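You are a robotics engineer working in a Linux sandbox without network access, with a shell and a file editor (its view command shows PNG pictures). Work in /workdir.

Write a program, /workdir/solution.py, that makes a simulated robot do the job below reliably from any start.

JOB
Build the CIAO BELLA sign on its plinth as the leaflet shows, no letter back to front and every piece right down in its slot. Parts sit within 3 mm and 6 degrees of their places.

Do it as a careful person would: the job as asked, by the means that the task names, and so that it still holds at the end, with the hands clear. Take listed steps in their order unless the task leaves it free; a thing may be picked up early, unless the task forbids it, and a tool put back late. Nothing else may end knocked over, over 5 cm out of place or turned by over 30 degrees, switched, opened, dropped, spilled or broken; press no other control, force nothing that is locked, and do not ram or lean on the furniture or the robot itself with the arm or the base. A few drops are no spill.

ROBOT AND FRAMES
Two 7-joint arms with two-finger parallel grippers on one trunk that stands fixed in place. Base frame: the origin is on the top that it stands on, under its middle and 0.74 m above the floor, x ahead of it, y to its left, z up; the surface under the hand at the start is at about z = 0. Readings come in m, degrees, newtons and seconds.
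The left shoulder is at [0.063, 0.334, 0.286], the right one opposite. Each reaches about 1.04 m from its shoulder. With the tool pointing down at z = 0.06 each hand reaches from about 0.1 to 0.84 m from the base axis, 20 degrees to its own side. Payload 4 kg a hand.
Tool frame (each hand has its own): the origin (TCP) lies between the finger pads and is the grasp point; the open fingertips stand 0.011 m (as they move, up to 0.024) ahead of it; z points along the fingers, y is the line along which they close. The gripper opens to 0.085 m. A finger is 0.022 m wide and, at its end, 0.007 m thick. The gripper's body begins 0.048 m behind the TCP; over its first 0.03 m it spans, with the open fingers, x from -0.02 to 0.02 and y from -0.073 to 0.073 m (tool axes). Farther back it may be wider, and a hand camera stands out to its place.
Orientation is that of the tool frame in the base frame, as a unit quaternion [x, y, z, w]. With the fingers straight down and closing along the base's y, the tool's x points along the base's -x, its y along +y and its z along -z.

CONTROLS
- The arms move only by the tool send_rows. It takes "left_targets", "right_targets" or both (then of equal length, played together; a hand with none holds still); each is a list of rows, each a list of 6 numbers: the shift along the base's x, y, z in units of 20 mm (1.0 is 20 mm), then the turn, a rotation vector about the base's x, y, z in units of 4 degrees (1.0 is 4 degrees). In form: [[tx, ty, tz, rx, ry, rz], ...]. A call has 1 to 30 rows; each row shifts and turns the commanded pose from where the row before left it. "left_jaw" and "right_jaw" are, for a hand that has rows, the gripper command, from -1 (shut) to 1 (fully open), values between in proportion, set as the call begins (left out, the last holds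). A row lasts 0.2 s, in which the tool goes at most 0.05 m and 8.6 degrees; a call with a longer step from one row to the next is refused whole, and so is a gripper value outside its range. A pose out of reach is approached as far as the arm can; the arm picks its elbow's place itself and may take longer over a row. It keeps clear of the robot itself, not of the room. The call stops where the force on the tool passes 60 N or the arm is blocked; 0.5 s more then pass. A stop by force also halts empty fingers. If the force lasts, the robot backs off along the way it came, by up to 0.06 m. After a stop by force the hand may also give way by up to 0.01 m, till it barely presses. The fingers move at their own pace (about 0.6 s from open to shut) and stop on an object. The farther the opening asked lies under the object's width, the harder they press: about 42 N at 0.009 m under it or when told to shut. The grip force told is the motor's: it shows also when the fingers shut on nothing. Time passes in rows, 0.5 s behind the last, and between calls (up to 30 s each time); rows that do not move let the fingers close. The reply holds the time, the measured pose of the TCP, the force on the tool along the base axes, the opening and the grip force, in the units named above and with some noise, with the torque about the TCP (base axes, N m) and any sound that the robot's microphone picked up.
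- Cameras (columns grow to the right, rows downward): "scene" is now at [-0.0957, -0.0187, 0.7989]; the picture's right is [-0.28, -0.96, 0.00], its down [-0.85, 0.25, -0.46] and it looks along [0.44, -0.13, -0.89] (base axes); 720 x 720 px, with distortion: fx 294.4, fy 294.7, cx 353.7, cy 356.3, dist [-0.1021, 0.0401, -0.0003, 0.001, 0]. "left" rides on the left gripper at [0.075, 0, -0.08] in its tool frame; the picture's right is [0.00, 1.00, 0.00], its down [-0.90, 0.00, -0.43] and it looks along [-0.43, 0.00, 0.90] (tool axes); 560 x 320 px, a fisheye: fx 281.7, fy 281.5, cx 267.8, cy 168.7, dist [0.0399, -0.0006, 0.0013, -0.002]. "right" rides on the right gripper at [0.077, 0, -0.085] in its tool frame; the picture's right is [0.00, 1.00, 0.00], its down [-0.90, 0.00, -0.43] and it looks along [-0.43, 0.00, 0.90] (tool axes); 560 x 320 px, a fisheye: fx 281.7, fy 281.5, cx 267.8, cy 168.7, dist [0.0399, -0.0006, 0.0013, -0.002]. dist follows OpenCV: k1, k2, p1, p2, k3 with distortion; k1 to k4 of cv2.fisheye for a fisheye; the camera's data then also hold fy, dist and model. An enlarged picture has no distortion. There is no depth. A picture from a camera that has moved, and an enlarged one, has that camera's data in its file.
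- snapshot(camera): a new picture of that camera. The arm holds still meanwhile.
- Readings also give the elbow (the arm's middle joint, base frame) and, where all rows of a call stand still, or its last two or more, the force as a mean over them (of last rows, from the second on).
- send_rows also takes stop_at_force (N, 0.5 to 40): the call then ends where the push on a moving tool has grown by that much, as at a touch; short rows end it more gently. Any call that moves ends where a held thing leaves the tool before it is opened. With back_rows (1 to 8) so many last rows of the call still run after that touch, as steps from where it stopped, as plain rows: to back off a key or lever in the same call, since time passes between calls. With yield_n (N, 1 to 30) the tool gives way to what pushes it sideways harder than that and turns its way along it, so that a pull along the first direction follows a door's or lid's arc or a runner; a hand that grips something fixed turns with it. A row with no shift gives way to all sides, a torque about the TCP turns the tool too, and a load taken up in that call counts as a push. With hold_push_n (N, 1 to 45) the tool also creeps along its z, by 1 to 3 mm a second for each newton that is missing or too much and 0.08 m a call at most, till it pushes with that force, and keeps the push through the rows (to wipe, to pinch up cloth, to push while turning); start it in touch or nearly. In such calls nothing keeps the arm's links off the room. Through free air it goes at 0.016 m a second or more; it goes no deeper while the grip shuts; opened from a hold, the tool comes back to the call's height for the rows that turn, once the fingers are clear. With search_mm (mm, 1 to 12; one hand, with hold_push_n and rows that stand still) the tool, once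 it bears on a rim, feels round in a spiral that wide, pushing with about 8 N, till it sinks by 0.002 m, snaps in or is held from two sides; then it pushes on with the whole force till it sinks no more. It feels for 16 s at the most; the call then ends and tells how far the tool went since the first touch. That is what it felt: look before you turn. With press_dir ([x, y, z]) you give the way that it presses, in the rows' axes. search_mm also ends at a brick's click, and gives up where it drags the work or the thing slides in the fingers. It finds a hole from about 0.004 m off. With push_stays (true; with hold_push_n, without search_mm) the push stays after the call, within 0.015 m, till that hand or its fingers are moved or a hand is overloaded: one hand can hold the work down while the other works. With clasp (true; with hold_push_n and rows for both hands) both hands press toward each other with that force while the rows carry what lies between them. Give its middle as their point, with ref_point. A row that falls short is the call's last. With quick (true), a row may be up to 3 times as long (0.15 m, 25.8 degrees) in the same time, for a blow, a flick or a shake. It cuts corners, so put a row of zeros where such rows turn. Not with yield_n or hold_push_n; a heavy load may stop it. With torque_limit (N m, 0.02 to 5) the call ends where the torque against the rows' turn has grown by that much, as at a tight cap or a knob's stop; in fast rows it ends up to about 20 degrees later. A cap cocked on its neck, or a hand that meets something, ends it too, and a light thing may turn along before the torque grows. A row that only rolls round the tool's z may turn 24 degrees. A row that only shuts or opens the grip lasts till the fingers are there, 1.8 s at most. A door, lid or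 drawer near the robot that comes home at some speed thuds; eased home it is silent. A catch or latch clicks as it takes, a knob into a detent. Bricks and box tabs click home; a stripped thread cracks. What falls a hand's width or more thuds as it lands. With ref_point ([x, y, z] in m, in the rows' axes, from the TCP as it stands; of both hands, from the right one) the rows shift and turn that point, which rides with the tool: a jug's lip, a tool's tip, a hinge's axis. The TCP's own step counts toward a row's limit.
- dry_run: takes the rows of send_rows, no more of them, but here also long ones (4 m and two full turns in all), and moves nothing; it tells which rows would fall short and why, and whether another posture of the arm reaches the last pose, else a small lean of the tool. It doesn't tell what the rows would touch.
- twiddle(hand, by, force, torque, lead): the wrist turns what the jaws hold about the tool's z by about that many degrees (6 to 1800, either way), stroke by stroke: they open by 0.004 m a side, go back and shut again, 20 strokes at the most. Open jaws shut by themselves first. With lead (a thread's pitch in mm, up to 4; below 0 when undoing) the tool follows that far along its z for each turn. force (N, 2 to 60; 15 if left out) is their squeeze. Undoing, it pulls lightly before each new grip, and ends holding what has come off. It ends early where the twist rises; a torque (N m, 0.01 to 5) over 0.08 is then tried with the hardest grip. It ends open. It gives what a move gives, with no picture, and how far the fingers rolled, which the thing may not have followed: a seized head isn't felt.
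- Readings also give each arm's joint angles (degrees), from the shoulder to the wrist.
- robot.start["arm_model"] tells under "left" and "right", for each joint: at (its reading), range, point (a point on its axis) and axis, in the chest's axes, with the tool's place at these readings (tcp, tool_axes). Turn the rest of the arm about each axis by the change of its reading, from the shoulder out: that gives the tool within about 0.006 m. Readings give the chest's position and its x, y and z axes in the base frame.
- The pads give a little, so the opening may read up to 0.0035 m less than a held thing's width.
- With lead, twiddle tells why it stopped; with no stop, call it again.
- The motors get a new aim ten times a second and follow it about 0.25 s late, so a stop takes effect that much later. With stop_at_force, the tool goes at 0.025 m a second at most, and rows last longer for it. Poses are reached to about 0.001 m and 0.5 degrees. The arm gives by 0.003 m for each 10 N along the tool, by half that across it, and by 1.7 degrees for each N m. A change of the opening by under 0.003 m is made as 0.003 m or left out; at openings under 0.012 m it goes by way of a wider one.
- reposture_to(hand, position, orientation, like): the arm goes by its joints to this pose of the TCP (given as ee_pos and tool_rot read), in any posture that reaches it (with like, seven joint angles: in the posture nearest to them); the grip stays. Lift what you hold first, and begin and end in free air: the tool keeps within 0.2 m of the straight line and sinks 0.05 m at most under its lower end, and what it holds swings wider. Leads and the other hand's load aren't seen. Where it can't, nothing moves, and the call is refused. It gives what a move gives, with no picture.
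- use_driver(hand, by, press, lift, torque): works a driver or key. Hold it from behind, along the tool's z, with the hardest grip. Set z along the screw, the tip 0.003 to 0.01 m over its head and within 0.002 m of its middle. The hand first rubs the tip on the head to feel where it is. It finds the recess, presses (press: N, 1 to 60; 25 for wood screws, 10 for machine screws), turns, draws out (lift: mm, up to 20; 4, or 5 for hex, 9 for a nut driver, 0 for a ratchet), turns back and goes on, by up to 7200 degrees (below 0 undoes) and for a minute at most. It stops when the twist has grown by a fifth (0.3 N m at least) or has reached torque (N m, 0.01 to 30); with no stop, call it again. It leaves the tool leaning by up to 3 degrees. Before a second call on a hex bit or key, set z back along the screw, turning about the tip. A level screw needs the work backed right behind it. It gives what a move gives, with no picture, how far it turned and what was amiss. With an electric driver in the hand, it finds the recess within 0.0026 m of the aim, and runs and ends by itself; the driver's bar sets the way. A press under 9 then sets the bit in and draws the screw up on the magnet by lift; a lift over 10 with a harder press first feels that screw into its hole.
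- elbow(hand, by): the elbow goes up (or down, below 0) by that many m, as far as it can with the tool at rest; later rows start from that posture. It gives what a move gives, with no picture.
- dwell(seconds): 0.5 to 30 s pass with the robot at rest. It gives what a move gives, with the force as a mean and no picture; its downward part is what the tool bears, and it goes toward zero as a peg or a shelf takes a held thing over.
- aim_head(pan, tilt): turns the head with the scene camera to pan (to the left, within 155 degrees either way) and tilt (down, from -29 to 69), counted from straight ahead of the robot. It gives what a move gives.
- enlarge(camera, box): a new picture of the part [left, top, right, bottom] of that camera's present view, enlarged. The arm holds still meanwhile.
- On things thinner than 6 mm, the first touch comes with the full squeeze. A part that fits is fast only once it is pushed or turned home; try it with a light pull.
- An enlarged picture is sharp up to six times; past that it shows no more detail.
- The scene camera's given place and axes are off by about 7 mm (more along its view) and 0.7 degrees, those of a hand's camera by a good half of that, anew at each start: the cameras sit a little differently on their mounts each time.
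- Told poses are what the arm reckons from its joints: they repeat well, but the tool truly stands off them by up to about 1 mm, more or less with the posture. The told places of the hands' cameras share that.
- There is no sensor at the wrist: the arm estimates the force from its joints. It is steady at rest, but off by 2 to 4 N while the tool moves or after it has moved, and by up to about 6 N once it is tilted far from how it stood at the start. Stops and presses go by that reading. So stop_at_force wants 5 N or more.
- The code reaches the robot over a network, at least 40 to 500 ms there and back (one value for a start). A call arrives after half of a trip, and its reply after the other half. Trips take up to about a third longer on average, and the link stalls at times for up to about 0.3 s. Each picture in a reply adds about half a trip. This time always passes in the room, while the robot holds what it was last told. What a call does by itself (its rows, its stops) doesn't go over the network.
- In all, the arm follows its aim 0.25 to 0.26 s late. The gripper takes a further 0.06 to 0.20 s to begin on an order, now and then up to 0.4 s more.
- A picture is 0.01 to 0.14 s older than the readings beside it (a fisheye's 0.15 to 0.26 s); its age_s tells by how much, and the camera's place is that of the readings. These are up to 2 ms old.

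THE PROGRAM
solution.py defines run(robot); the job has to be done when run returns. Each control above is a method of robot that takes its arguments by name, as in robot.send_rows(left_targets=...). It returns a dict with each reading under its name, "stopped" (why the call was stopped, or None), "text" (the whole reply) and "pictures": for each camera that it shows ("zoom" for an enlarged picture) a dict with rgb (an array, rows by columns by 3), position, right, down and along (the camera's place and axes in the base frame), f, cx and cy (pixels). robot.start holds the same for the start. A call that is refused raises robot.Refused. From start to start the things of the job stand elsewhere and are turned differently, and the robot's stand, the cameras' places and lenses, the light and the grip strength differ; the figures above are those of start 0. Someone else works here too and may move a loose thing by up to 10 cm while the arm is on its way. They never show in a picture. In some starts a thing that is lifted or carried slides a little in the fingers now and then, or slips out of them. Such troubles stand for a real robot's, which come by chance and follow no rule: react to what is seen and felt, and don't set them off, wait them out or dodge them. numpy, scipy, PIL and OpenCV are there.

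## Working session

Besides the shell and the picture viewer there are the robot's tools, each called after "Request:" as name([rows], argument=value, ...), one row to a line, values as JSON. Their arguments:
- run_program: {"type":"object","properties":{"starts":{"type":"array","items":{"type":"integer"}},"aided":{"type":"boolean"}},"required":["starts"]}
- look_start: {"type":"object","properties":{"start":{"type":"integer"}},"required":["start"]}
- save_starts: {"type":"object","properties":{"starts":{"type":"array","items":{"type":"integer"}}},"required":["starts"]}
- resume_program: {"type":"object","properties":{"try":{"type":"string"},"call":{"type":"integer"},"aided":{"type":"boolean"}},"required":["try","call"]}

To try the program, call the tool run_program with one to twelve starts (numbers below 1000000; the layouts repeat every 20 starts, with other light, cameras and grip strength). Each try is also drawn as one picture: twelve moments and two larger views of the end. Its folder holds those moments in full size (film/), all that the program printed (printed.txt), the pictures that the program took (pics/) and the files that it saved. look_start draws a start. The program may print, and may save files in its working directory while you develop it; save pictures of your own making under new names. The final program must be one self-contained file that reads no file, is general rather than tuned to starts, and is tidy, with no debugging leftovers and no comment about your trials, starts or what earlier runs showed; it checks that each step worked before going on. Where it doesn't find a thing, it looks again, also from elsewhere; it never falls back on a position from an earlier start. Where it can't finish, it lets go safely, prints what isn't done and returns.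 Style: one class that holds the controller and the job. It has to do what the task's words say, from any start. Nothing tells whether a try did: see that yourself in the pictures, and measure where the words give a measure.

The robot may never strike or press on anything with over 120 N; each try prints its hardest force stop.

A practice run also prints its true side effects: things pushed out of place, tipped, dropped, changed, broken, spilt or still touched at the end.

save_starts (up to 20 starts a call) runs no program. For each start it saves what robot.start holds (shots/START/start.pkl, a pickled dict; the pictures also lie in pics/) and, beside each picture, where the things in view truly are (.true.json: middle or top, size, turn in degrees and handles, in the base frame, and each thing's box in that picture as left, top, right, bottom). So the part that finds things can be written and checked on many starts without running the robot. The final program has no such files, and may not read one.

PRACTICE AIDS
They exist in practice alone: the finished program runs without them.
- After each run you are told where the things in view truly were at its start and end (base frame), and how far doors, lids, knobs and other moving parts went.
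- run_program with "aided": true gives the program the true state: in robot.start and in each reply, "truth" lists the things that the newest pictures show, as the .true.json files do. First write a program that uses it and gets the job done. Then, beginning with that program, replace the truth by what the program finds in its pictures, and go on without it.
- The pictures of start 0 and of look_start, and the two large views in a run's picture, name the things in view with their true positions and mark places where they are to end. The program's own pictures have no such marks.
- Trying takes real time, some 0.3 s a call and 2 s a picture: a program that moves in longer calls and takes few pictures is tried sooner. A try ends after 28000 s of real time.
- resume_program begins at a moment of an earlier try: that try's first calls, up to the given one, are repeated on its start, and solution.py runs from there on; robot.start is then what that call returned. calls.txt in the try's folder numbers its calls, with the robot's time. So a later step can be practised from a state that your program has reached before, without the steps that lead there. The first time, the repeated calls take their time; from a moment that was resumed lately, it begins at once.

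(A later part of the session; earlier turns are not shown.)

Request:
run_program(starts=[52,53,54,55,56,57,58,59,60,61,62,63], aided=true)

```text
start 52: the program ran to its end; ended at 928 s after 442 calls; force stops 0; side effects: none; picture: runs/022_start52/film.png
truly, at the start (base frame, m): pink b letter middle [0.193, -0.295, 0.046], turned -78.0 degrees; pink e letter middle [0.323, 0.311, 0.046], turned 93.0 degrees; pink l letter middle [0.252, -0.213, 0.046], turned -78.0 degrees; pink l letter middle [0.394, 0.383, 0.046], turned 93.0 degrees; pink a letter middle [0.281, -0.346, 0.046], turned -78.0 degrees; wooden lemon middle [0.248, -0.449, 0.009], turned -162.0 degrees; blue c letter middle [0.398, 0.315, 0.046], turned 93.0 degrees; blue i letter middle [0.179, -0.229, 0.046], turned -78.0 degrees; blue a letter middle [0.315, 0.446, 0.046], turned -87.0 degrees; blue o letter middle [0.319, 0.379, 0.046], turned -87.0 degrees; wooden lemon middle [0.211, 0.391, 0.036], turned 98.0 degrees; stepped sign plinth middle [0.308, 0.04, 0.046], turned -90.0 degrees; leaflet middle [0.579, 0.136, 0.133], turned -97.0 degrees; slotted letter holder middle [0.357, 0.381, 0.011], turned -87.0 degrees; slotted letter holder middle [0.23, -0.287, 0.011], turned -78.0 degrees
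truly, at the end (base frame, m): pink b letter middle [0.275, 0.156, 0.05], turned -90.0 degrees; pink e letter middle [0.275, 0.098, 0.05], turned -90.0 degrees; pink l letter middle [0.275, -0.018, 0.05], turned -90.0 degrees; pink l letter middle [0.275, 0.04, 0.05], turned -90.0 degrees; pink a letter middle [0.275, -0.076, 0.05], turned -90.0 degrees; wooden lemon middle [0.337, 0.185, 0.112], turned 91.0 degrees; blue c letter middle [0.337, 0.127, 0.116], turned -90.0 degrees; blue i letter middle [0.337, 0.069, 0.116], turned -90.0 degrees; blue a letter middle [0.337, 0.011, 0.116], turned -90.0 degrees; blue o letter middle [0.337, -0.047, 0.116], turned -90.0 degrees; wooden lemon middle [0.337, -0.105, 0.112], turned -90.0 degrees; square green bottle middle [0.264, -0.835, 0.05], turned -70.0 degrees; square yellow bottle middle [0.369, -0.835, 0.05], turned -82.0 degrees; slotted letter holder middle [0.357, 0.381, 0.011], turned -87.0 degrees; square blue bottle middle [0.264, -0.925, 0.05], turned -102.0 degrees
The sign is built.
real 1787 s, cpu 187 s

start 53: the program ran to its end; ended at 984 s after 478 calls; force stops 0; side effects: none; picture: runs/022_start53/film.png
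truly, at the start (base frame, m): pink b letter middle [0.227, -0.258, 0.046], turned -83.0 degrees; pink e letter middle [0.243, 0.397, 0.046], turned 86.0 degrees; pink l letter middle [0.293, -0.181, 0.046], turned -83.0 degrees; pink l letter middle [0.323, 0.459, 0.046], turned 86.0 degrees; pink a letter middle [0.31, -0.316, 0.046], turned -83.0 degrees; wooden lemon middle [0.161, -0.008, 0.036], turned -117.0 degrees; blue c letter middle [0.318, 0.392, 0.046], turned 86.0 degrees; blue i letter middle [0.218, -0.191, 0.046], turned -83.0 degrees; blue a letter middle [0.253, 0.533, 0.046], turned -94.0 degrees; blue o letter middle [0.248, 0.465, 0.046], turned -94.0 degrees; wooden lemon middle [0.416, 0.521, 0.036], turned 169.0 degrees; leaflet middle [0.536, -0.039, 0.133], turned -81.0 degrees; stepped sign plinth middle [0.308, 0.09, 0.046], turned -90.0 degrees; slotted letter holder middle [0.286, 0.462, 0.011], turned -94.0 degrees; slotted letter holder middle [0.264, -0.253, 0.011], turned -83.0 degrees
truly, at the end (base frame, m): pink b letter middle [0.275, 0.206, 0.05], turned -89.0 degrees; pink e letter middle [0.275, 0.148, 0.05], turned -90.0 degrees; pink l letter middle [0.275, 0.09, 0.05], turned -90.0 degrees; pink l letter middle [0.275, 0.032, 0.05], turned -90.0 degrees; pink a letter middle [0.275, -0.026, 0.05], turned -90.0 degrees; wooden lemon middle [0.337, -0.055, 0.112], turned 90.0 degrees; blue c letter middle [0.13, 0.362, 0.009], turned -175.0 degrees; blue i letter middle [0.337, 0.119, 0.116], turned 90.0 degrees; blue a letter middle [0.337, 0.061, 0.116], turned -90.0 degrees; blue o letter middle [0.337, 0.003, 0.116], turned -90.0 degrees; wooden lemon middle [0.337, 0.235, 0.112], turned -90.0 degrees; square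 green bottle middle [0.264, -0.785, 0.05], turned -70.0 degrees; slotted letter holder middle [0.286, 0.462, 0.011], turned -94.0 degrees; square yellow bottle middle [0.369, -0.785, 0.05], turned -82.0 degrees; square blue bottle middle [0.264, -0.875, 0.05], turned -102.0 degrees; square pink bottle middle [0.369, -0.875, 0.05], turned -87.0 degrees
Setback: the pink B slipped out of the fingers.
Setback: the pink E slipped out of the fingers.
Setback: the blue C slipped out of the fingers.
Setback: no hand can get at the blue C.
Setback: no hand can get at the blue C.
Setback: no hand can get at the blue C.
Setback: no hand can get at the blue C.
Setback: no hand can get at the blue C.
Setback: no hand can get at the blue C.
Setback: the blue I slipped out of the fingers.
Not done: the blue C in slot 2 of the high step.
real 2051 s, cpu 343 s

start 54: the program ran to its end; ended at 818 s after 438 calls; force stops 0; side effects: none; picture: runs/022_start54/film.png
truly, at the start (base frame, m): pink b letter middle [0.22, -0.431, 0.046], turned -85.0 degrees; pink e letter middle [0.159, 0.198, 0.046], turned 83.0 degrees; pink l letter middle [0.289, -0.357, 0.046], turned -85.0 degrees; pink l letter middle [0.242, 0.256, 0.046], turned 83.0 degrees; pink a letter middle [0.301, -0.493, 0.046], turned -85.0 degrees; wooden lemon middle [0.145, -0.456, 0.036], turned 46.0 degrees; blue c letter middle [0.234, 0.189, 0.046], turned 83.0 degrees; blue i letter middle [0.214, -0.364, 0.046], turned -85.0 degrees; blue a letter middle [0.176, 0.333, 0.046], turned -97.0 degrees; blue o letter middle [0.168, 0.265, 0.046], turned -97.0 degrees; wooden lemon middle [0.387, 0.143, 0.036], turned 77.0 degrees; leaflet middle [0.552, -0.07, 0.133], turned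 -97.0 degrees; slotted letter holder middle [0.257, -0.428, 0.011], turned -85.0 degrees; stepped sign plinth middle [0.258, -0.11, 0.046], turned -90.0 degrees
truly, at the end (base frame, m): pink b letter middle [0.225, 0.006, 0.05], turned -90.0 degrees; pink e letter middle [0.225, -0.052, 0.05], turned -90.0 degrees; pink l letter middle [0.225, -0.168, 0.05], turned -90.0 degrees; pink l letter middle [0.225, -0.11, 0.05], turned -90.0 degrees; pink a letter middle [0.225, -0.226, 0.05], turned -90.0 degrees; wooden lemon middle [0.287, -0.255, 0.112], turned -90.0 degrees; blue c letter middle [0.287, -0.023, 0.116], turned -90.0 degrees; blue i letter middle [0.287, -0.081, 0.116], turned -90.0 degrees; blue a letter middle [0.287, -0.139, 0.116], turned -90.0 degrees; blue o letter middle [0.287, -0.197, 0.116], turned 90.0 degrees; wooden lemon middle [0.287, 0.035, 0.112], turned -90.0 degrees; slotted letter holder middle [0.257, -0.428, 0.011], turned -85.0 degrees
Setback: the pink B slipped out of the fingers.
Setback: the blue O slipped out of the fingers.
The sign is built.
real 1716 s, cpu 199 s

start 55: the program ran to its end; ended at 920 s after 475 calls; force stops 0; side effects: none; picture: runs/022_start55/film.png
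truly, at the start (base frame, m): pink b letter middle [0.235, -0.326, 0.046], turned -98.0 degrees; pink e letter middle [0.203, 0.348, 0.046], turned 83.0 degrees; pink l letter middle [0.319, -0.27, 0.046], turned -98.0 degrees; pink l letter middle [0.285, 0.407, 0.046], turned 83.0 degrees; pink a letter middle [0.3, -0.404, 0.046], turned -98.0 degrees; wooden lemon middle [0.438, -0.273, 0.036], turned -23.0 degrees; blue c letter middle [0.277, 0.339, 0.046], turned 83.0 degrees; blue i letter middle [0.245, -0.259, 0.046], turned -98.0 degrees; blue a letter middle [0.219, 0.483, 0.046], turned -97.0 degrees; blue o letter middle [0.211, 0.416, 0.046], turned -97.0 degrees; wooden lemon middle [0.434, 0.405, 0.036], turned -42.0 degrees; leaflet middle [0.574, 0.105, 0.133], turned -82.0 degrees; stepped sign plinth middle [0.308, 0.04, 0.046], turned -90.0 degrees; slotted letter holder middle [0.248, 0.411, 0.011], turned -97.0 degrees; slotted letter holder middle [0.273, -0.332, 0.011], turned -98.0 degrees
truly, at the end (base frame, m): pink b letter middle [0.275, 0.156, 0.05], turned -90.0 degrees; pink e letter middle [0.275, 0.098, 0.05], turned -90.0 degrees; pink l letter middle [0.275, 0.04, 0.05], turned -90.0 degrees; pink l letter middle [0.275, -0.018, 0.05], turned -90.0 degrees; pink a letter middle [0.275, -0.076, 0.05], turned -90.0 degrees; wooden lemon middle [0.337, -0.105, 0.112], turned 88.0 degrees; blue c letter middle [0.337, 0.127, 0.116], turned -90.0 degrees; blue i letter middle [0.337, 0.069, 0.116], turned -90.0 degrees; blue a letter middle [0.337, 0.011, 0.116], turned -90.0 degrees; blue o letter middle [0.337, -0.047, 0.116], turned 90.0 degrees; wooden lemon middle [0.337, 0.185, 0.112], turned 90.0 degrees; square green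 bottle middle [0.264, -0.835, 0.05], turned -70.0 degrees; slotted letter holder middle [0.248, 0.411, 0.011], turned -97.0 degrees; square yellow bottle middle [0.369, -0.835, 0.05], turned -82.0 degrees; square blue bottle middle [0.264, -0.925, 0.05], turned -102.0 degrees; slotted letter holder middle [0.272, -0.332, 0.011], turned -98.0 degrees
Setback: the blue C slipped out of the fingers.
Setback: the blue O slipped out of the fingers.
Setback: the yellow lemon slipped out of the fingers.
The sign is built.
real 1861 s, cpu 266 s

start 56: the program ran to its end; ended at 701 s after 402 calls; force stops 0; side effects: none; picture: runs/022_start56/film.png
truly, at the start (base frame, m): pink b letter middle [0.241, -0.137, 0.046], turned -81.0 degrees; pink e letter middle [0.175, 0.505, 0.046], turned 114.0 degrees; pink l letter middle [0.304, -0.058, 0.046], turned -81.0 degrees; pink l letter middle [0.216, 0.598, 0.046], turned 114.0 degrees; pink a letter middle [0.326, -0.192, 0.046], turned -81.0 degrees; wooden lemon middle [0.416, -0.042, 0.036], turned 84.0 degrees; blue c letter middle [0.244, 0.536, 0.046], turned 114.0 degrees; blue i letter middle [0.23, -0.07, 0.046], turned -81.0 degrees; blue a letter middle [0.119, 0.629, 0.046], turned -66.0 degrees; blue o letter middle [0.147, 0.567, 0.046], turned -66.0 degrees; wooden lemon middle [0.336, 0.6, 0.036], turned 151.0 degrees; leaflet middle [0.502, 0.237, 0.133], turned -91.0 degrees; stepped sign plinth middle [0.308, 0.24, 0.046], turned -90.0 degrees; slotted letter holder middle [0.182, 0.583, 0.011], turned -66.0 degrees; slotted letter holder middle [0.278, -0.131, 0.011], turned -81.0 degrees
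truly, at the end (base frame, m): pink b letter middle [0.275, 0.356, 0.05], turned -90.0 degrees; pink e letter middle [0.275, 0.298, 0.05], turned -90.0 degrees; pink l letter middle [0.275, 0.24, 0.05], turned -90.0 degrees; pink l letter middle [0.275, 0.182, 0.05], turned -90.0 degrees; pink a letter middle [0.275, 0.124, 0.05], turned -90.0 degrees; wooden lemon middle [0.337, 0.095, 0.112], turned -91.0 degrees; blue c letter middle [0.337, 0.327, 0.116], turned -90.0 degrees; blue i letter middle [0.337, 0.269, 0.116], turned -90.0 degrees; blue a letter middle [0.337, 0.211, 0.116], turned -90.0 degrees; blue o letter middle [0.337, 0.153, 0.116], turned -90.0 degrees; wooden lemon middle [0.337, 0.385, 0.112], turned -90.0 degrees; square green bottle middle [0.264, -0.635, 0.05], turned -70.0 degrees; square blue bottle middle [0.264, -0.725, 0.05], turned -102.0 degrees; slotted letter holder middle [0.182, 0.583, 0.011], turned -66.0 degrees; square yellow bottle middle [0.369, -0.635, 0.05], turned -82.0 degrees; square pink bottle middle [0.369, -0.725, 0.05], turned -87.0 degrees
Setback: the yellow lemon slipped out of the fingers.
The sign is built.
real 1542 s, cpu 177 s

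start 57: the program ran to its end; ended at 1339 s after 606 calls; force stops 0; side effects: none; picture: runs/022_start57/film.png
truly, at the start (base frame, m): pink b letter middle [0.231, -0.329, 0.046], turned -98.0 degrees; pink e letter middle [0.229, 0.314, 0.046], turned 74.0 degrees; pink l letter middle [0.315, -0.272, 0.046], turned -98.0 degrees; pink l letter middle [0.32, 0.358, 0.046], turned 74.0 degrees; pink a letter middle [0.296, -0.407, 0.046], turned -98.0 degrees; wooden lemon middle [0.062, -0.147, 0.036], turned -26.0 degrees; blue c letter middle [0.301, 0.293, 0.046], turned 74.0 degrees; blue i letter middle [0.241, -0.261, 0.046], turned -98.0 degrees; blue a letter middle [0.266, 0.444, 0.046], turned -106.0 degrees; blue o letter middle [0.247, 0.379, 0.046], turned -106.0 degrees; wooden lemon middle [0.397, 0.067, 0.036], turned 91.0 degrees; leaflet middle [0.561, 0.075, 0.133], turned -96.0 degrees; stepped sign plinth middle [0.258, -0.01, 0.046], turned -90.0 degrees; slotted letter holder middle [0.283, 0.369, 0.011], turned -106.0 degrees; slotted letter holder middle [0.268, -0.334, 0.011], turned -98.0 degrees
truly, at the end (base frame, m): pink b letter middle [0.225, 0.106, 0.05], turned -90.0 degrees; pink e letter middle [0.225, 0.048, 0.05], turned -90.0 degrees; pink l letter middle [0.225, -0.01, 0.05], turned -90.0 degrees; pink l letter middle [0.225, -0.068, 0.05], turned -90.0 degrees; pink a letter middle [0.225, -0.126, 0.05], turned -90.0 degrees; wooden lemon middle [0.287, -0.155, 0.112], turned 90.0 degrees; blue c letter middle [0.287, 0.077, 0.116], turned -90.0 degrees; blue i letter middle [0.287, 0.019, 0.116], turned -89.0 degrees; blue a letter middle [0.287, -0.039, 0.116], turned -90.0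 degrees; blue o letter middle [0.324, -0.063, 0.024], turned 89.0 degrees; wooden lemon middle [0.287, 0.135, 0.112], turned -90.0 degrees; square green bottle middle [0.214, -0.885, 0.05], turned -70.0 degrees; slotted letter holder middle [0.283, 0.369, 0.011], turned -106.0 degrees; square yellow bottle middle [0.319, -0.885, 0.05], turned -82.0 degrees; slotted letter holder middle [0.268, -0.334, 0.011], turned -98.0 degrees
Setback: the pink B slipped out of the fingers.
Setback: the pink B slipped out of the fingers.
Setback: the blue O slipped out of the fingers.
Setback: the blue O is not to be found.
Setback: the blue O is not to be found.
Setback: the blue O is not to be found.
Setback: the blue O is not to be found.
Setback: the blue O is not to be found.
Setback: the blue O is not to be found.
Not done: the blue O in slot 5 of the high step.
real 2326 s, cpu 304 s

start 58: the program ran to its end; ended at 935 s after 509 calls; force stops 0; side effects: none; picture: runs/022_start58/film.png
truly, at the start (base frame, m): pink b letter middle [0.217, -0.302, 0.046], turned -84.0 degrees; pink e letter middle [0.32, 0.295, 0.046], turned 79.0 degrees; pink l letter middle [0.285, -0.227, 0.046], turned -84.0 degrees; pink l letter middle [0.406, 0.348, 0.046], turned 79.0 degrees; pink a letter middle [0.298, -0.362, 0.046], turned -84.0 degrees; wooden lemon middle [0.428, -0.344, 0.036], turned 62.0 degrees; blue c letter middle [0.394, 0.281, 0.046], turned 79.0 degrees; blue i letter middle [0.21, -0.234, 0.046], turned -84.0 degrees; blue a letter middle [0.345, 0.429, 0.046], turned -101.0 degrees; blue o letter middle [0.333, 0.362, 0.046], turned -101.0 degrees; wooden lemon middle [0.17, 0.368, 0.036], turned -163.0 degrees; leaflet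 middle [0.632, -0.031, 0.133], turned -89.0 degrees; stepped sign plinth middle [0.308, 0.04, 0.046], turned -90.0 degrees; slotted letter holder middle [0.37, 0.355, 0.011], turned -101.0 degrees; slotted letter holder middle [0.254, -0.298, 0.011], turned -84.0 degrees
truly, at the end (base frame, m): pink b letter middle [0.275, 0.156, 0.05], turned -90.0 degrees; pink e letter middle [0.275, 0.098, 0.05], turned -90.0 degrees; pink l letter middle [0.275, -0.018, 0.05], turned -90.0 degrees; pink l letter middle [0.275, 0.04, 0.05], turned -90.0 degrees; pink a letter middle [0.275, -0.076, 0.05], turned -90.0 degrees; wooden lemon middle [0.337, 0.185, 0.112], turned 90.0 degrees; blue c letter middle [0.337, 0.127, 0.116], turned -90.0 degrees; blue i letter middle [0.337, 0.069, 0.116], turned -90.0 degrees; blue a letter middle [0.337, 0.011, 0.116], turned -90.0 degrees; blue o letter middle [0.337, -0.047, 0.116], turned -90.0 degrees; wooden lemon middle [0.337, -0.105, 0.112], turned 90.0 degrees; square green bottle middle [0.264, -0.835, 0.05], turned -70.0 degrees; square yellow bottle middle [0.369, -0.835, 0.05], turned -82.0 degrees; square blue bottle middle [0.264, -0.925, 0.05], turned -102.0 degrees
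Setback: the pink E slipped out of the fingers.
Setback: the pink E slipped out of the fingers.
Setback: the pink E is not between the fingers as it should be.
Setback: the blue I slipped out of the fingers.
The sign is built.
real 1833 s, cpu 239 s

start 59: the program ran to its end; ended at 984 s after 487 calls; force stops 0; side effects: none; picture: runs/022_start59/film.png
truly, at the start (base frame, m): pink b letter middle [0.289, -0.391, 0.046], turned -105.0 degrees; pink e letter middle [0.341, 0.224, 0.046], turned 72.0 degrees; pink l letter middle [0.379, -0.346, 0.046], turned -105.0 degrees; pink l letter middle [0.433, 0.267, 0.046], turned 72.0 degrees; pink a letter middle [0.343, -0.477, 0.046], turned -105.0 degrees; wooden lemon middle [0.183, -0.383, 0.036], turned 54.0 degrees; blue c letter middle [0.412, 0.202, 0.046], turned 72.0 degrees; blue i letter middle [0.307, -0.326, 0.046], turned -105.0 degrees; blue a letter middle [0.382, 0.354, 0.046], turned -108.0 degrees; blue o letter middle [0.361, 0.289, 0.046], turned -108.0 degrees; wooden lemon middle [0.216, 0.265, 0.036], turned -17.0 degrees; leaflet middle [0.563, -0.138, 0.133], turned -81.0 degrees; stepped sign plinth middle [0.308, -0.06, 0.046], turned -90.0 degrees; slotted letter holder middle [0.397, 0.278, 0.011], turned -108.0 degrees; slotted letter holder middle [0.325, -0.401, 0.011], turned -105.0 degrees
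truly, at the end (base frame, m): pink b letter middle [0.275, 0.056, 0.05], turned -90.0 degrees; pink e letter middle [0.275, -0.002, 0.05], turned -90.0 degrees; pink l letter middle [0.275, -0.118, 0.05], turned -90.0 degrees; pink l letter middle [0.275, -0.06, 0.05], turned -90.0 degrees; pink a letter middle [0.275, -0.176, 0.05], turned -90.0 degrees; wooden lemon middle [0.337, -0.205, 0.112], turned -90.0 degrees; blue c letter middle [0.337, 0.027, 0.116], turned -90.0 degrees; blue i letter middle [0.337, -0.031, 0.116], turned -90.0 degrees; blue a letter middle [0.337, -0.089, 0.116], turned -89.0 degrees; blue o letter middle [0.337, -0.147, 0.116], turned -90.0 degrees; wooden lemon middle [0.337, 0.085, 0.112], turned 90.0 degrees; slotted letter holder middle [0.325, -0.401, 0.011], turned -105.0 degrees
Setback: the pink E slipped out of the fingers.
Setback: the pink L slipped out of the fingers.
Setback: the yellow lemon slipped out of the fingers.
The sign is built.
real 1979 s, cpu 333 s

start 60: the program ran to its end; ended at 849 s after 425 calls; force stops 0; side effects: none; picture: runs/022_start60/film.png
truly, at the start (base frame, m): pink b letter middle [0.184, -0.52, 0.046], turned -64.0 degrees; pink e letter middle [0.317, 0.147, 0.046], turned 65.0 degrees; pink l letter middle [0.221, -0.426, 0.046], turned -64.0 degrees; pink l letter middle [0.413, 0.177, 0.046], turned 65.0 degrees; pink a letter middle [0.281, -0.548, 0.046], turned -64.0 degrees; wooden lemon middle [0.387, -0.432, 0.036], turned -114.0 degrees; blue c letter middle [0.385, 0.115, 0.046], turned 65.0 degrees; blue i letter middle [0.154, -0.459, 0.046], turned -64.0 degrees; blue a letter middle [0.374, 0.27, 0.046], turned -115.0 degrees; blue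 o letter middle [0.345, 0.209, 0.046], turned -115.0 degrees; wooden lemon middle [0.202, 0.208, 0.036], turned -50.0 degrees; slotted letter holder middle [0.218, -0.504, 0.011], turned -64.0 degrees; leaflet middle [0.593, -0.232, 0.133], turned -102.0 degrees; stepped sign plinth middle [0.308, -0.16, 0.046], turned -90.0 degrees
truly, at the end (base frame, m): pink b letter middle [0.275, -0.044, 0.05], turned -90.0 degrees; pink e letter middle [0.275, -0.102, 0.05], turned -90.0 degrees; pink l letter middle [0.275, -0.218, 0.05], turned -90.0 degrees; pink l letter middle [0.275, -0.16, 0.05], turned -90.0 degrees; pink a letter middle [0.275, -0.276, 0.05], turned -90.0 degrees; wooden lemon middle [0.337, -0.305, 0.112], turned 90.0 degrees; blue c letter middle [0.337, -0.073, 0.116], turned -90.0 degrees; blue i letter middle [0.337, -0.131, 0.116], turned -90.0 degrees; blue a letter middle [0.337, -0.189, 0.116], turned -90.0 degrees; blue o letter middle [0.337, -0.247, 0.116], turned -90.0 degrees; wooden lemon middle [0.337, -0.015, 0.112], turned 90.0 degrees; slotted letter holder middle [0.218, -0.504, 0.011], turned -64.0 degrees
The sign is built.
real 1702 s, cpu 186 s

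start 61: the program ran to its end; ended at 1669 s after 779 calls; force stops 0; side effects: none; picture: runs/022_start61/film.png
truly, at the start (base frame, m): pink b letter middle [0.189, -0.354, 0.046], turned -101.0 degrees; pink e letter middle [0.201, 0.24, 0.046], turned 98.0 degrees; pink l letter middle [0.276, -0.301, 0.046], turned -101.0 degrees; pink l letter middle [0.266, 0.317, 0.046], turned 98.0 degrees; pink a letter middle [0.25, -0.434, 0.046], turned -101.0 degrees; wooden lemon middle [0.358, -0.447, 0.036], turned -147.0 degrees; blue c letter middle [0.275, 0.25, 0.046], turned 98.0 degrees; blue i letter middle [0.202, -0.287, 0.046], turned -101.0 degrees; blue a letter middle [0.183, 0.375, 0.046], turned -82.0 degrees; blue o letter middle [0.192, 0.307, 0.046], turned -82.0 degrees; wooden lemon middle [0.374, 0.28, 0.036], turned -108.0 degrees; leaflet middle [0.514, 0.052, 0.133], turned -89.0 degrees; stepped sign plinth middle [0.258, -0.01, 0.046], turned -90.0 degrees; slotted letter holder middle [0.226, -0.361, 0.011], turned -101.0 degrees; slotted letter holder middle [0.229, 0.312, 0.011], turned -82.0 degrees
truly, at the end (base frame, m): pink b letter middle [0.225, 0.106, 0.05], turned -89.0 degrees; pink e letter middle [0.225, 0.048, 0.05], turned -90.0 degrees; pink l letter middle [0.225, -0.01, 0.05], turned -90.0 degrees; pink l letter middle [0.225, -0.068, 0.05], turned -90.0 degrees; pink a letter middle [0.225, -0.126, 0.05], turned -90.0 degrees; wooden lemon middle [0.287, 0.135, 0.112], turned -90.0 degrees; blue c letter middle [0.287, 0.077, 0.116], turned -90.0 degrees; blue i letter middle [0.287, 0.019, 0.116], turned -90.0 degrees; blue a letter middle [0.287, -0.039, 0.116], turned -90.0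 degrees; blue o letter middle [0.287, -0.097, 0.116], turned -90.0 degrees; wooden lemon middle [0.519, 0.257, 0.029], turned -68.0 degrees; square green bottle middle [0.214, -0.885, 0.05], turned -70.0 degrees; slotted letter holder middle [0.226, -0.361, 0.011], turned -101.0 degrees; square yellow bottle middle [0.319, -0.885, 0.05], turned -82.0 degrees
Setback: the pink B slipped out of the fingers.
Setback: the pink E slipped out of the fingers.
Setback: the pink E slipped out of the fingers.
Setback: the pink L slipped out of the fingers.
Setback: the blue A slipped out of the fingers.
Setback: the yellow lemon slipped out of the fingers.
Setback: the yellow lemon slipped out of the fingers.
Setback: no hand can get at the yellow lemon.
Setback: no hand can get at the yellow lemon.
Setback: no hand can get at the yellow lemon.
Setback: no hand can get at the yellow lemon.
Setback: no hand can get at the yellow lemon.
Setback: no hand can get at the yellow lemon.
Setback: no hand can get at the yellow lemon.
Not done: the yellow lemon in slot 6 of the high step.
real 2873 s, cpu 446 s

start 62: the program ran to its end; ended at 1190 s after 577 calls; force stops 0; side effects: none; picture: runs/022_start62/film.png
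truly, at the start (base frame, m): pink b letter middle [0.347, -0.437, 0.046], turned -75.0 degrees; pink e letter middle [0.284, 0.256, 0.046], turned 70.0 degrees; pink l letter middle [0.403, -0.352, 0.046], turned -75.0 degrees; pink l letter middle [0.378, 0.294, 0.046], turned 70.0 degrees; pink a letter middle [0.437, -0.484, 0.046], turned -75.0 degrees; wooden lemon middle [0.186, -0.192, 0.036], turned 100.0 degrees; blue c letter middle [0.355, 0.23, 0.046], turned 70.0 degrees; blue i letter middle [0.33, -0.371, 0.046], turned -75.0 degrees; blue a letter middle [0.331, 0.384, 0.046], turned -110.0 degrees; blue o letter middle [0.308, 0.32, 0.046], turned -110.0 degrees; wooden lemon middle [0.217, 0.329, 0.036], turned -26.0 degrees; stepped sign plinth middle [0.308, -0.06, 0.046], turned -90.0 degrees; slotted letter holder middle [0.383, -0.427, 0.011], turned -75.0 degrees; leaflet middle [0.605, 0.04, 0.133], turned -78.0 degrees; slotted letter holder middle [0.343, 0.307, 0.011], turned -110.0 degrees
truly, at the end (base frame, m): pink b letter middle [0.275, 0.056, 0.05], turned -90.0 degrees; pink e letter middle [0.275, -0.002, 0.05], turned -90.0 degrees; pink l letter middle [0.275, -0.06, 0.05], turned -90.0 degrees; pink l letter middle [0.275, -0.118, 0.05], turned -90.0 degrees; pink a letter middle [0.275, -0.176, 0.05], turned -90.0 degrees; wooden lemon middle [0.337, 0.085, 0.112], turned -90.0 degrees; blue c letter middle [0.337, 0.027, 0.116], turned -90.0 degrees; blue i letter middle [0.337, -0.031, 0.116], turned -90.0 degrees; blue a letter middle [0.337, -0.089, 0.116], turned -90.0 degrees; blue o letter middle [0.337, -0.147, 0.116], turned 90.0 degrees; wooden lemon middle [0.337, -0.205, 0.112], turned 90.0 degrees;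 slotted letter holder middle [0.383, -0.427, 0.011], turned -75.0 degrees
Setback: the pink A slipped out of the fingers.
Setback: the blue A slipped out of the fingers.
Setback: the blue O slipped out of the fingers.
Setback: the yellow lemon sits amiss in the fingers.
The sign is built.
real 2249 s, cpu 316 s

start 63: the program ran to its end; ended at 931 s after 469 calls; force stops 0; side effects: none; picture: runs/022_start63/film.png
truly, at the start (base frame, m): pink b letter middle [0.373, -0.526, 0.046], turned -77.0 degrees; pink e letter middle [0.252, 0.092, 0.046], turned 91.0 degrees; pink l letter middle [0.431, -0.443, 0.046], turned -77.0 degrees; pink l letter middle [0.326, 0.161, 0.046], turned 91.0 degrees; pink a letter middle [0.462, -0.576, 0.046], turned -77.0 degrees; wooden lemon middle [0.414, -0.181, 0.036], turned -138.0 degrees; blue c letter middle [0.327, 0.093, 0.046], turned 91.0 degrees; blue i letter middle [0.358, -0.46, 0.046], turned -77.0 degrees; blue a letter middle [0.25, 0.228, 0.046], turned -89.0 degrees; blue o letter middle [0.251, 0.16, 0.046], turned -89.0 degrees; wooden lemon middle [0.159, 0.264, 0.036], turned 106.0 degrees; slotted letter holder middle [0.41, -0.518, 0.011], turned -77.0 degrees; leaflet middle [0.617, -0.092, 0.133], turned -95.0 degrees; stepped sign plinth middle [0.308, -0.16, 0.046], turned -90.0 degrees; slotted letter holder middle [0.288, 0.161, 0.011], turned -89.0 degrees
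truly, at the end (base frame, m): pink b letter middle [0.275, -0.044, 0.05], turned -90.0 degrees; pink e letter middle [0.275, -0.102, 0.05], turned -90.0 degrees; pink l letter middle [0.275, -0.218, 0.05], turned -90.0 degrees; pink l letter middle [0.275, -0.16, 0.05], turned -90.0 degrees; pink a letter middle [0.275, -0.276, 0.05], turned -90.0 degrees; wooden lemon middle [0.337, -0.015, 0.112], turned 90.0 degrees; blue c letter middle [0.337, -0.073, 0.116], turned -90.0 degrees; blue i letter middle [0.337, -0.131, 0.116], turned -90.0 degrees; blue a letter middle [0.337, -0.189, 0.116], turned -90.0 degrees; blue o letter middle [0.337, -0.247, 0.116], turned -90.0 degrees; wooden lemon middle [0.337, -0.305, 0.112], turned 90.0 degrees; slotted letter holder middle [0.41, -0.518, 0.011], turned -77.0 degrees
Setback: the pink B slipped out of the fingers.
Setback: the pink L slipped out of the fingers.
Setback: the blue C slipped out of the fingers.
Setback: the blue I slipped out of the fingers.
The sign is built.
real 2029 s, cpu 297 s
```

```bash
cd /workdir
grep -l BUG runs/022*/log.txt; grep -A22 "DROP blue C" runs/022_start53/log.txt | cut -c1-200; echo; grep -A45 "DROP blue O" runs/022_start57/log.txt | cut -c1-220
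```

```text
[273 547s] DROP blue C (335.8 217.1 175.3 h-55.9 l0.3)
[275 550s]   forget blue C (336.4 189.7 184.7 h-78.9 l0.1) d0.09 s0.98
[275 550s] Setback: the blue C slipped out of the fingers.
[279 553s] survey (450.0 -46.0 0.0 h-84.0 l0.0) 0.75
[280 553s] TRUTH blue c letter [0.13, 0.362, 0.009] -175.0
[281 553s]   rec upright scene 281 [0.131 0.342 0.03 ] blue C h-179 l0 d0.59 | blue O h-169 l0 d0.64 | blue A h144 l0 d0.67
[281 553s]   rec fallen scene 281 [0.131 0.342 0.03 ] blue C h-174 l90 d0.40 | blue C h-129 l90 d0.49 | blue C h-89 l51 d0.78
[281 553s]   rec leaning scene 281 [0.131 0.342 0.03 ] blue C h178 l102 d0.57 | blue C h82 l60 d0.64 | blue C h-116 l64 d0.65
[281 553s]   + scene blue C? (130.9 337.5 8.9 h-174.4 l90.0) d0.40 s0.29 
[281 553s]   check L0.10 A0.04 L0.13 B0.12 E0.14
[283 553s] inspect [0.128 0.369 0.009]
[285 580s]   forget blue C? (130.9 337.5 8.9 h-174.4 l90.0) d0.40 s0.29
[287 580s]   rec fallen left 287 [0.155 0.356 0.03 ] blue C h-175 l91 d0.22 | blue C h-176 l89 d0.60 | blue C h111 l97 d0.62
[287 580s]   rec leaning left 287 [0.155 0.356 0.03 ] blue C h-175 l92 d0.29 | blue C h-175 l92 d0.30 | blue C h175 l96 d0.59
[287 580s]   + left blue C (132.1 338.0 8.9 h-175.0 l90.9) d0.22 s0.95 
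[287 580s] plans 0 cpu 1 blue C (132.1 338.0 8.9 h-175.0 l90.9) d0.22 s0.95
[287 580s] Setback: no hand can get at the blue C.
[291 603s] survey (450.0 -46.0 0.0 h-84.0 l0.0) 0.75
[291 603s]   check L0.11 A0.04 L0.14 B0.12 E0.14
[291 603s] plans 0 cpu 1 blue C (132.1 338.0 8.9 h-175.0 l90.9) d0.22 s0.95
[291 603s] Setback: no hand can get at the blue C.
[293 603s] survey (450.0 -46.0 0.0 h-84.0 l0.0) 0.75
[293 603s]   check L0.10 A0.04 L0.14 B0.12 E0.15

[354 781s] DROP blue O (328.7 -7.5 199.9 h87.6 l0.6)
[356 784s]   forget blue O (286.3 -97.2 187.1 h90.0 l0.1) d0.07 s0.97
[356 784s] Setback: the blue O slipped out of the fingers.
[359 791s] reposture right True [-9. -2. 54. 99.  2. 82. 59.] -> [-65.   0.   0.  98.   0.  82.  60.]
[361 791s] survey (470.0 84.0 0.0 h-96.0 l0.0) 0.75
[362 791s] TRUTH blue o letter [0.324, -0.063, 0.024] 89.0
[362 791s]   check L0.07 L0.10 A0.08 E0.12 C0.11 A0.06 I0.15 B0.09
[364 791s] inspect [ 0.286 -0.097  0.121]
[367 807s] reposture right True [ 24.   1. -36. 119.  10.  57. 114.] -> [ 61.  -1.   0. 120.  10.  57. 114.]
[368 807s] inspect [ 0.34 -0.06  0.03]
[371 812s] reposture right True [ 21.  15. -34. 104.   6.  66. 124.] -> [ 48.  12.   0. 105.  -3.  66. 134.]
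[372 812s] inspect [ 0.34 -0.16  0.03]
[375 816s] inspect [0.34 0.04 0.03]
[378 826s] reposture right True [-14.  -2.  50.  99.   1.  82.  99.] -> [-65.   0.   0.  98.   0.  82. 100.]
[382 837s] inspect [0.34 0.14 0.03]
[385 840s] inspect [0.59 0.14 0.03]
[385 840s] inspect [0.64 0.09 0.03]
[385 840s] inspect [0.69 0.14 0.03]
[385 840s] inspect [0.64 0.19 0.03]
[385 840s] inspect [0.69 0.24 0.03]
[389 858s] reposture left True [  8.  32.  35.  95. -49.  60. -81.] -> [-15.  29.   0.  94. -30.  50. -97.]
[390 858s] inspect [0.59 0.24 0.03]
[390 858s] inspect [0.59 0.04 0.03]
[390 858s] Setback: the blue O is not to be found.
[394 864s] survey (470.0 84.0 0.0 h-96.0 l0.0) 0.76
[394 864s]   check L0.07 L0.09 A0.08 E0.12 C0.10 A0.06 I0.16 B0.09
[396 864s] inspect [ 0.286 -0.097  0.121]
[399 879s] reposture right True [ 28.   0. -34. 119.  10.  57. 114.] -> [ 61.  -1.   0. 120.  10.  57. 114.]
[400 879s] inspect [ 0.34 -0.06  0.03]
[403 884s] reposture right True [ 23.  14. -30. 104.   5.  66. 125.] -> [ 48.  12.   0. 105.  -3.  66. 134.]
[404 884s] inspect [ 0.34 -0.16  0.03]
[407 887s] inspect [0.34 0.04 0.03]
[410 897s] reposture right True [-14.  -2.  51.  99.   1.  82. 100.] -> [-65.   0.   0.  98.   0.  82. 100.]
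[414 908s] inspect [0.34 0.14 0.03]
[417 912s] inspect [0.59 0.14 0.03]
[417 912s] inspect [0.64 0.09 0.03]
[417 912s] inspect [0.69 0.14 0.03]
[417 912s] inspect [0.64 0.19 0.03]
[417 912s] inspect [0.69 0.24 0.03]
[421 930s] reposture left True [ 14.  34.  45.  95. -54.  65. -77.] -> [-15.  29.   0.  94. -30.  50. -97.]
[422 930s] inspect [0.59 0.24 0.03]
[422 930s] inspect [0.59 0.04 0.03]
[422 930s] Setback: the blue O is not to be found.
[426 935s] survey (470.0 84.0 0.0 h-96.0 l0.0) 0.76
[426 935s]   check L0.08 L0.10 A0.08 E0.12 C0.11 A0.07 I0.16 B0.09
[428 935s] inspect [ 0.286 -0.097  0.121]
```

```bash
cd /workdir; grep -A40 "DROP yellow" runs/022_start61/log.txt | cut -c1-220 | head -70; cat dev/t22.py; cat dev/v.py
```

```text
# plan from the state of a dump: t22.py RUNDIR call kind step index
from off import *
import glob,re
def state(d,c):
    fs=sorted(glob.glob(d+'/dbg/*.pkl'))
    k=[k for k,f in enumerate(fs) if 'look' in f and int(re.search(r'look(\d+)',f).group(1))<=c][-1]
    return load(fs[k+1] if 'look' not in fs[k+1] else fs[k])
def P(pose): return '(%.1f %.1f %.1f h%.1f l%.1f)' % (*(pose[:3, 3] * 1e3), heading(pose), lean(pose))
if __name__=='__main__':
  for d,c,kind,slot in [('017_start1',252,'blue I',('high',2)),('017_start19',177,'blue A',('high',3)),('017_start11',114,'pink L',('low',2)),('017_start11',498,'blue I',('high',2))]:
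    b,m=state('../runs/'+d,c); t=time.time(); old=m.piece.doubt; b.judge(m.views,m.piece)
    print(d,'doubt %.2f -> %.2f'%(old,m.piece.doubt))
    plans=[q for p in b.loose(kind) if lean(p.pose)>10 for q in b.plans(p,slot)]
    for q in plans or islice(b.clearings(kind,slot),4):
        print('  ',q.piece.kind,P(q.piece.pose),q.hand,'w%.0f lean%.0f cost %.2f'%(q.grasp.width*1e3,180-lean(q.piece.pose@q.grasp.pose),q.cost),P(q.pose),'%.0fs'%(time.time()-t))
# v.py RUNDIR n1 n2 ... : overlays of the dumps with those numbers (or call=N: first dumps after that call)
from off import *
import glob,re
d=sys.argv[1]; ims=[]; fs=sorted(glob.glob(d+'/dbg/*.pkl'))
def after(c):
    i=[k for k,f in enumerate(fs) if 'look' in f and int(re.search(r'look(\d+)',f).group(1))<=c][-1]
    return fs[i+1] if i+1<len(fs) and 'look' not in fs[i+1] else fs[i]
for a in sys.argv[2:]:
    f=after(int(a)); b,m=load(f)
    for v in getattr(m,'views',None) or [m.view]:
        th=[m.piece,b.plinth] if hasattr(m,'piece') else b.pieces+[b.plinth]
        ims.append(cv2.resize(overlay(b,v,th,'%s %s'%(v.camera,v.call)),(640,640)))
mont(ims,'pics/a.png',min(len(ims),3 if len(ims)>4 else 2),1 if len(ims)<=4 else .85)
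```

```bash
cd /workdir; grep -n -B12 -A28 "DROP yellow\|lemon slipped" runs/022_start61/log.txt | grep -v "survey\|check\|reposture" | cut -c1-200 | head -60; grep -n "inspect\|  + " runs/022_start57/log.txt | sed -n 14,24p | cut -c1-150; python dev/v.py runs/022_start57 366 370 374 381
```

```text
289-[610 1274s]   held d0.15 slid [-0.5  0.2 -0.4] [-0.7  0.2  0.3] in slot (0.9 -0.2 95.1 h-179.5 l0.8) plinth moved [ 0.1 -0.5 -0. ] agree [0.84 0.89]
290-[613 1278s]   held d0.15 slid [-0.2 -0.3  0.6] [-0.4  0.3 -0.1] in slot (0.1 0.9 46.8 h179.9 l0.6) plinth moved [-0.1 -0.2 -0. ] agree [0.84 0.9 ]
291-[615 1283s]   follow 6 STOP off [ 0.2  0.3 16.9] F [0.2, 0.4, -1.7] w 0.016 40.1 1.5s
292-[616 1284s]   follow [0, 0, -1] 10  off [ 0.4 -0.4 -9.9] F [0.1, 0.6, -0.8] w 0.016 39.4 1.4s
295-[625 1305s] APPROACH True yellow lemon (373.2 280.2 15.8 h71.6 l0.1) d0.07 s0.95 left lean 0 w16 cost 1.1 ('high', 0) [  3.  20.  -7. 126.   4.  35. -85.]
296-[626 1305s]   loose yellow lemon (374.6 280.5 16.1 h71.5 l0.0) d0.10 s0.92 moved [ 0.7 -1.2  0.3]
297-[629 1312s]   follow  off [-0.2 -0.3 -0. ] F [0.6, -0.2, 0.5] w 0.016 40.3 1.9s
298-[632 1314s] stop: stopped in row 9 (left hand): the held thing left the tool; the commanded pose is now the measured one
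299-[632 1317s]   forget yellow lemon (343.4 228.0 139.4 h13.9 l0.3) d0.10 s0.92
300:[632 1317s] Setback: the yellow lemon slipped out of the fingers.
302-[639 1324s] TRUTH wooden lemon [0.403, 0.268, 0.026] -150.0
303-[640 1324s]   rec upright scene 640 [0.436 0.287 0.03 ] yellow lemon h30 l0 d0.56
304-[640 1324s]   rec fallen scene 640 [0.436 0.287 0.03 ] yellow lemon h33 l87 d0.15 | yellow lemon h29 l52 d0.42 | yellow lemon h29 l1 d0.49
305-[640 1324s]   + scene yellow lemon (384.9 257.7 25.2 h32.7 l86.8) d0.15 s0.81 
307-[640 1324s] plans 3 cpu 4 yellow lemon (384.9 257.7 25.2 h32.7 l86.8) d0.15 s0.81
308-[643 1342s] APPROACH True yellow lemon (384.9 257.7 25.2 h32.7 l86.8) d0.15 s0.81 left lean 3 w18 cost 7.7 (394.1 355.5 25.0 h120.0 l87.2) [  5.  21. -11. 125.  12.  32. -56.]
309-[644 1342s]   loose yellow lemon (386.6 258.1 25.3 h30.3 l86.8) d0.14 s0.88 moved [-0.  -0.4  1.7]
310-[647 1349s]   follow  off [-0.8 -0.1  0.2] F [0.2, -0.3, -0.5] w 0.0179 40.0 1.8s
311-[652 1355s]   held d0.17 slid [0.7 0.4 1.1] [-0.1  0.3  0.2] 
312-[654 1363s]   follow 7 STOP off [-0.9 -0.   5.3] F [-1.1, 0.7, 0.9] w 0.0179 40.1 2.5s
313-[656 1363s]   held d0.14 slid [-0.2 -0.3 -0.1] [0.7 0.1 0.1] 
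317-[666 1388s] APPROACH True yellow lemon (393.5 355.6 25.0 h120.0 l87.2) d0.14 s0.89 left lean 55 w16 cost 5.1 (460.0 460.0 16.0 h90.0 l0.0) [-43.  46.  18. 128. -65.  70.  -1.]
318-[667 1388s]   loose yellow lemon (394.6 355.2 23.1 h115.6 l86.6) d0.14 s0.91 moved [ 1.8 -0.8 -0.9]
319-[670 1394s]   follow  off [ 0.2 -0.2  0.1] F [2.0, 0.5, -0.1] w 0.016 39.5 1.9s
321-[676 1404s]   held d0.11 slid [-1.9 -0.   1.8] [ 0.1  1.7 -0.2] 
322-[678 1410s]   follow 7 STOP off [ 0.5 -0.4  5.9] F [-1.6, 0.6, 0.9] w 0.016 39.8 2.6s
323-[680 1410s]   held d0.12 slid [-0.2  0.2  0.3] [0.1 0.1 0. ] 
327-[691 1440s] APPROACH True yellow lemon (460.2 459.4 16.0 h90.0 l0.0) d0.12 s0.89 left lean 0 w16 cost 1.1 ('high', 0) [-28.  30. -14. 107.  10.  44.  98.]
328-[692 1440s]   loose yellow lemon (460.0 459.7 16.1 h90.8 l0.2) d0.05 s0.93 moved [0.3 0.2 0.1]
329-[695 1447s]   follow  off [-0.8  0.3  0.7] F [0.7, -0.1, -0.1] w 0.016 40.4 1.6s
330-[698 1449s] stop: stopped in row 6 (left hand): the held thing left the tool; the commanded pose is now the measured one
331-[698 1452s]   forget yellow lemon (419.6 385.6 129.7 h131.6 l0.1) d0.05 s0.93
332:[698 1452s] Setback: the yellow lemon slipped out of the fingers.
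334-[705 1458s] TRUTH wooden lemon [0.519, 0.257, 0.029] -68.0
335-[706 1458s]   rec upright scene 706 [0.523 0.295 0.03 ] yellow lemon h102 l0 d0.57 | yellow lemon h24 l0 d0.60
336-[706 1458s]   rec fallen scene 706 [0.523 0.295 0.03 ] yellow lemon h113 l87 d0.15 | yellow lemon h17 l88 d0.40 | yellow lemon h149 l90 d0.44
337-[706 1458s]   + scene yellow lemon? (528.1 239.3 25.1 h113.2 l87.3) d0.15 s0.07 
339-[708 1458s] inspect [0.518 0.266 0.026]
340-[710 1472s]   forget yellow lemon? (528.1 239.3 25.1 h113.2 l87.3) d0.15 s0.07
341-[712 1472s]   rec upright left 712 [0.515 0.279 0.03 ] yellow lemon h103 l0 d0.84
342-[712 1472s]   rec fallen left 712 [0.515 0.279 0.03 ] yellow lemon h91 l88 d0.45 | yellow lemon h141 l87 d0.68 | yellow lemon h91 l51 d0.82
343-[712 1472s]   rec leaning left 712 [0.515 0.279 0.03 ] yellow lemon h84 l88 d0.48 | yellow lemon h152 l76 d0.62 | yellow lemon h68 l51 d0.64
344-[712 1472s]   + left yellow lemon? (525.4 237.1 26.7 h91.5 l87.5) d0.45 s0.63 
345-[712 1472s] inspect [0.516 0.264 0.028]
346-[714 1488s]   forget yellow lemon? (525.4 237.1 26.7 h91.5 l87.5) d0.45 s0.63
347-[716 1488s]   rec upright left 716 [0.505 0.286 0.03 ] yellow lemon h116 l0 d0.67 | yellow lemon h74 l0 d0.80
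348-[716 1488s]   rec fallen left 716 [0.505 0.286 0.03 ] yellow lemon h121 l87 d0.28 | yellow lemon h117 l1 d0.67 | yellow lemon h116 l51 d0.67
349-[716 1488s]   rec leaning left 716 [0.505 0.286 0.03 ] yellow lemon h-37 l117 d0.33 | yellow lemon h90 l74 d0.37 | yellow lemon h-48 l152 d0.45
350-[716 1488s]   + left yellow lemon? (527.5 237.7 25.3 h121.2 l87.1) d0.28 s0.49 
351-[716 1488s] inspect [0.517 0.264 0.027]
352-[718 1503s]   forget yellow lemon? (527.5 237.7 25.3 h121.2 l87.1) d0.28 s0.49
353-[719 1503s] inspect [0.42  0.386 0.03 ]
355-[725 1516s]   rec upright left 725 [0.499 0.283 0.03 ] yellow lemon h96 l0 d0.74 | yellow lemon h52 l0 d0.81
356-[725 1516s]   rec fallen left 725 [0.499 0.283 0.03 ] yellow lemon h118 l87 d0.15 | yellow lemon h7 l90 d0.52 | yellow lemon h92 l91 d0.59
357-[725 1516s]   + left yellow lemon? (527.3 237.5 26.0 h117.9 l87.0) d0.15 s0.34 
358-[725 1516s] inspect [0.517 0.264 0.027]
360-[728 1530s]   forget yellow lemon? (527.3 237.5 26.0 h117.9 l87.0) d0.15 s0.34
51:[84 206s]   + right pink B (189.2 -175.4 26.3 h-92.9 l109.1) d0.15 s1.00 
75:[133 324s]   + scene pink B (539.4 -249.4 15.1 h-179.5 l0.1) d0.11 s1.00 
178:[364 791s] inspect [ 0.286 -0.097  0.121]
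180:[368 807s] inspect [ 0.34 -0.06  0.03]
182:[372 812s] inspect [ 0.34 -0.16  0.03]
183:[375 816s] inspect [0.34 0.04 0.03]
185:[382 837s] inspect [0.34 0.14 0.03]
186:[385 840s] inspect [0.59 0.14 0.03]
187:[385 840s] inspect [0.64 0.09 0.03]
188:[385 840s] inspect [0.69 0.14 0.03]
189:[385 840s] inspect [0.64 0.19 0.03]Traceback (most recent call last):
  File "/workdir/dev/v.py", line 9, in <module>
    f=after(int(a)); b,m=load(f)
                         ~~~~^^^
  File "/workdir/dev/off.py", line 64, in load
    d,more=U(open(f,'rb')).load(); vars(b).update(d)
           ~~~~~~~~~~~~~~~~~~~~^^
AttributeError: Can't get attribute 'Refused' on <module '__main__' from '/workdir/dev/v.py'>
```

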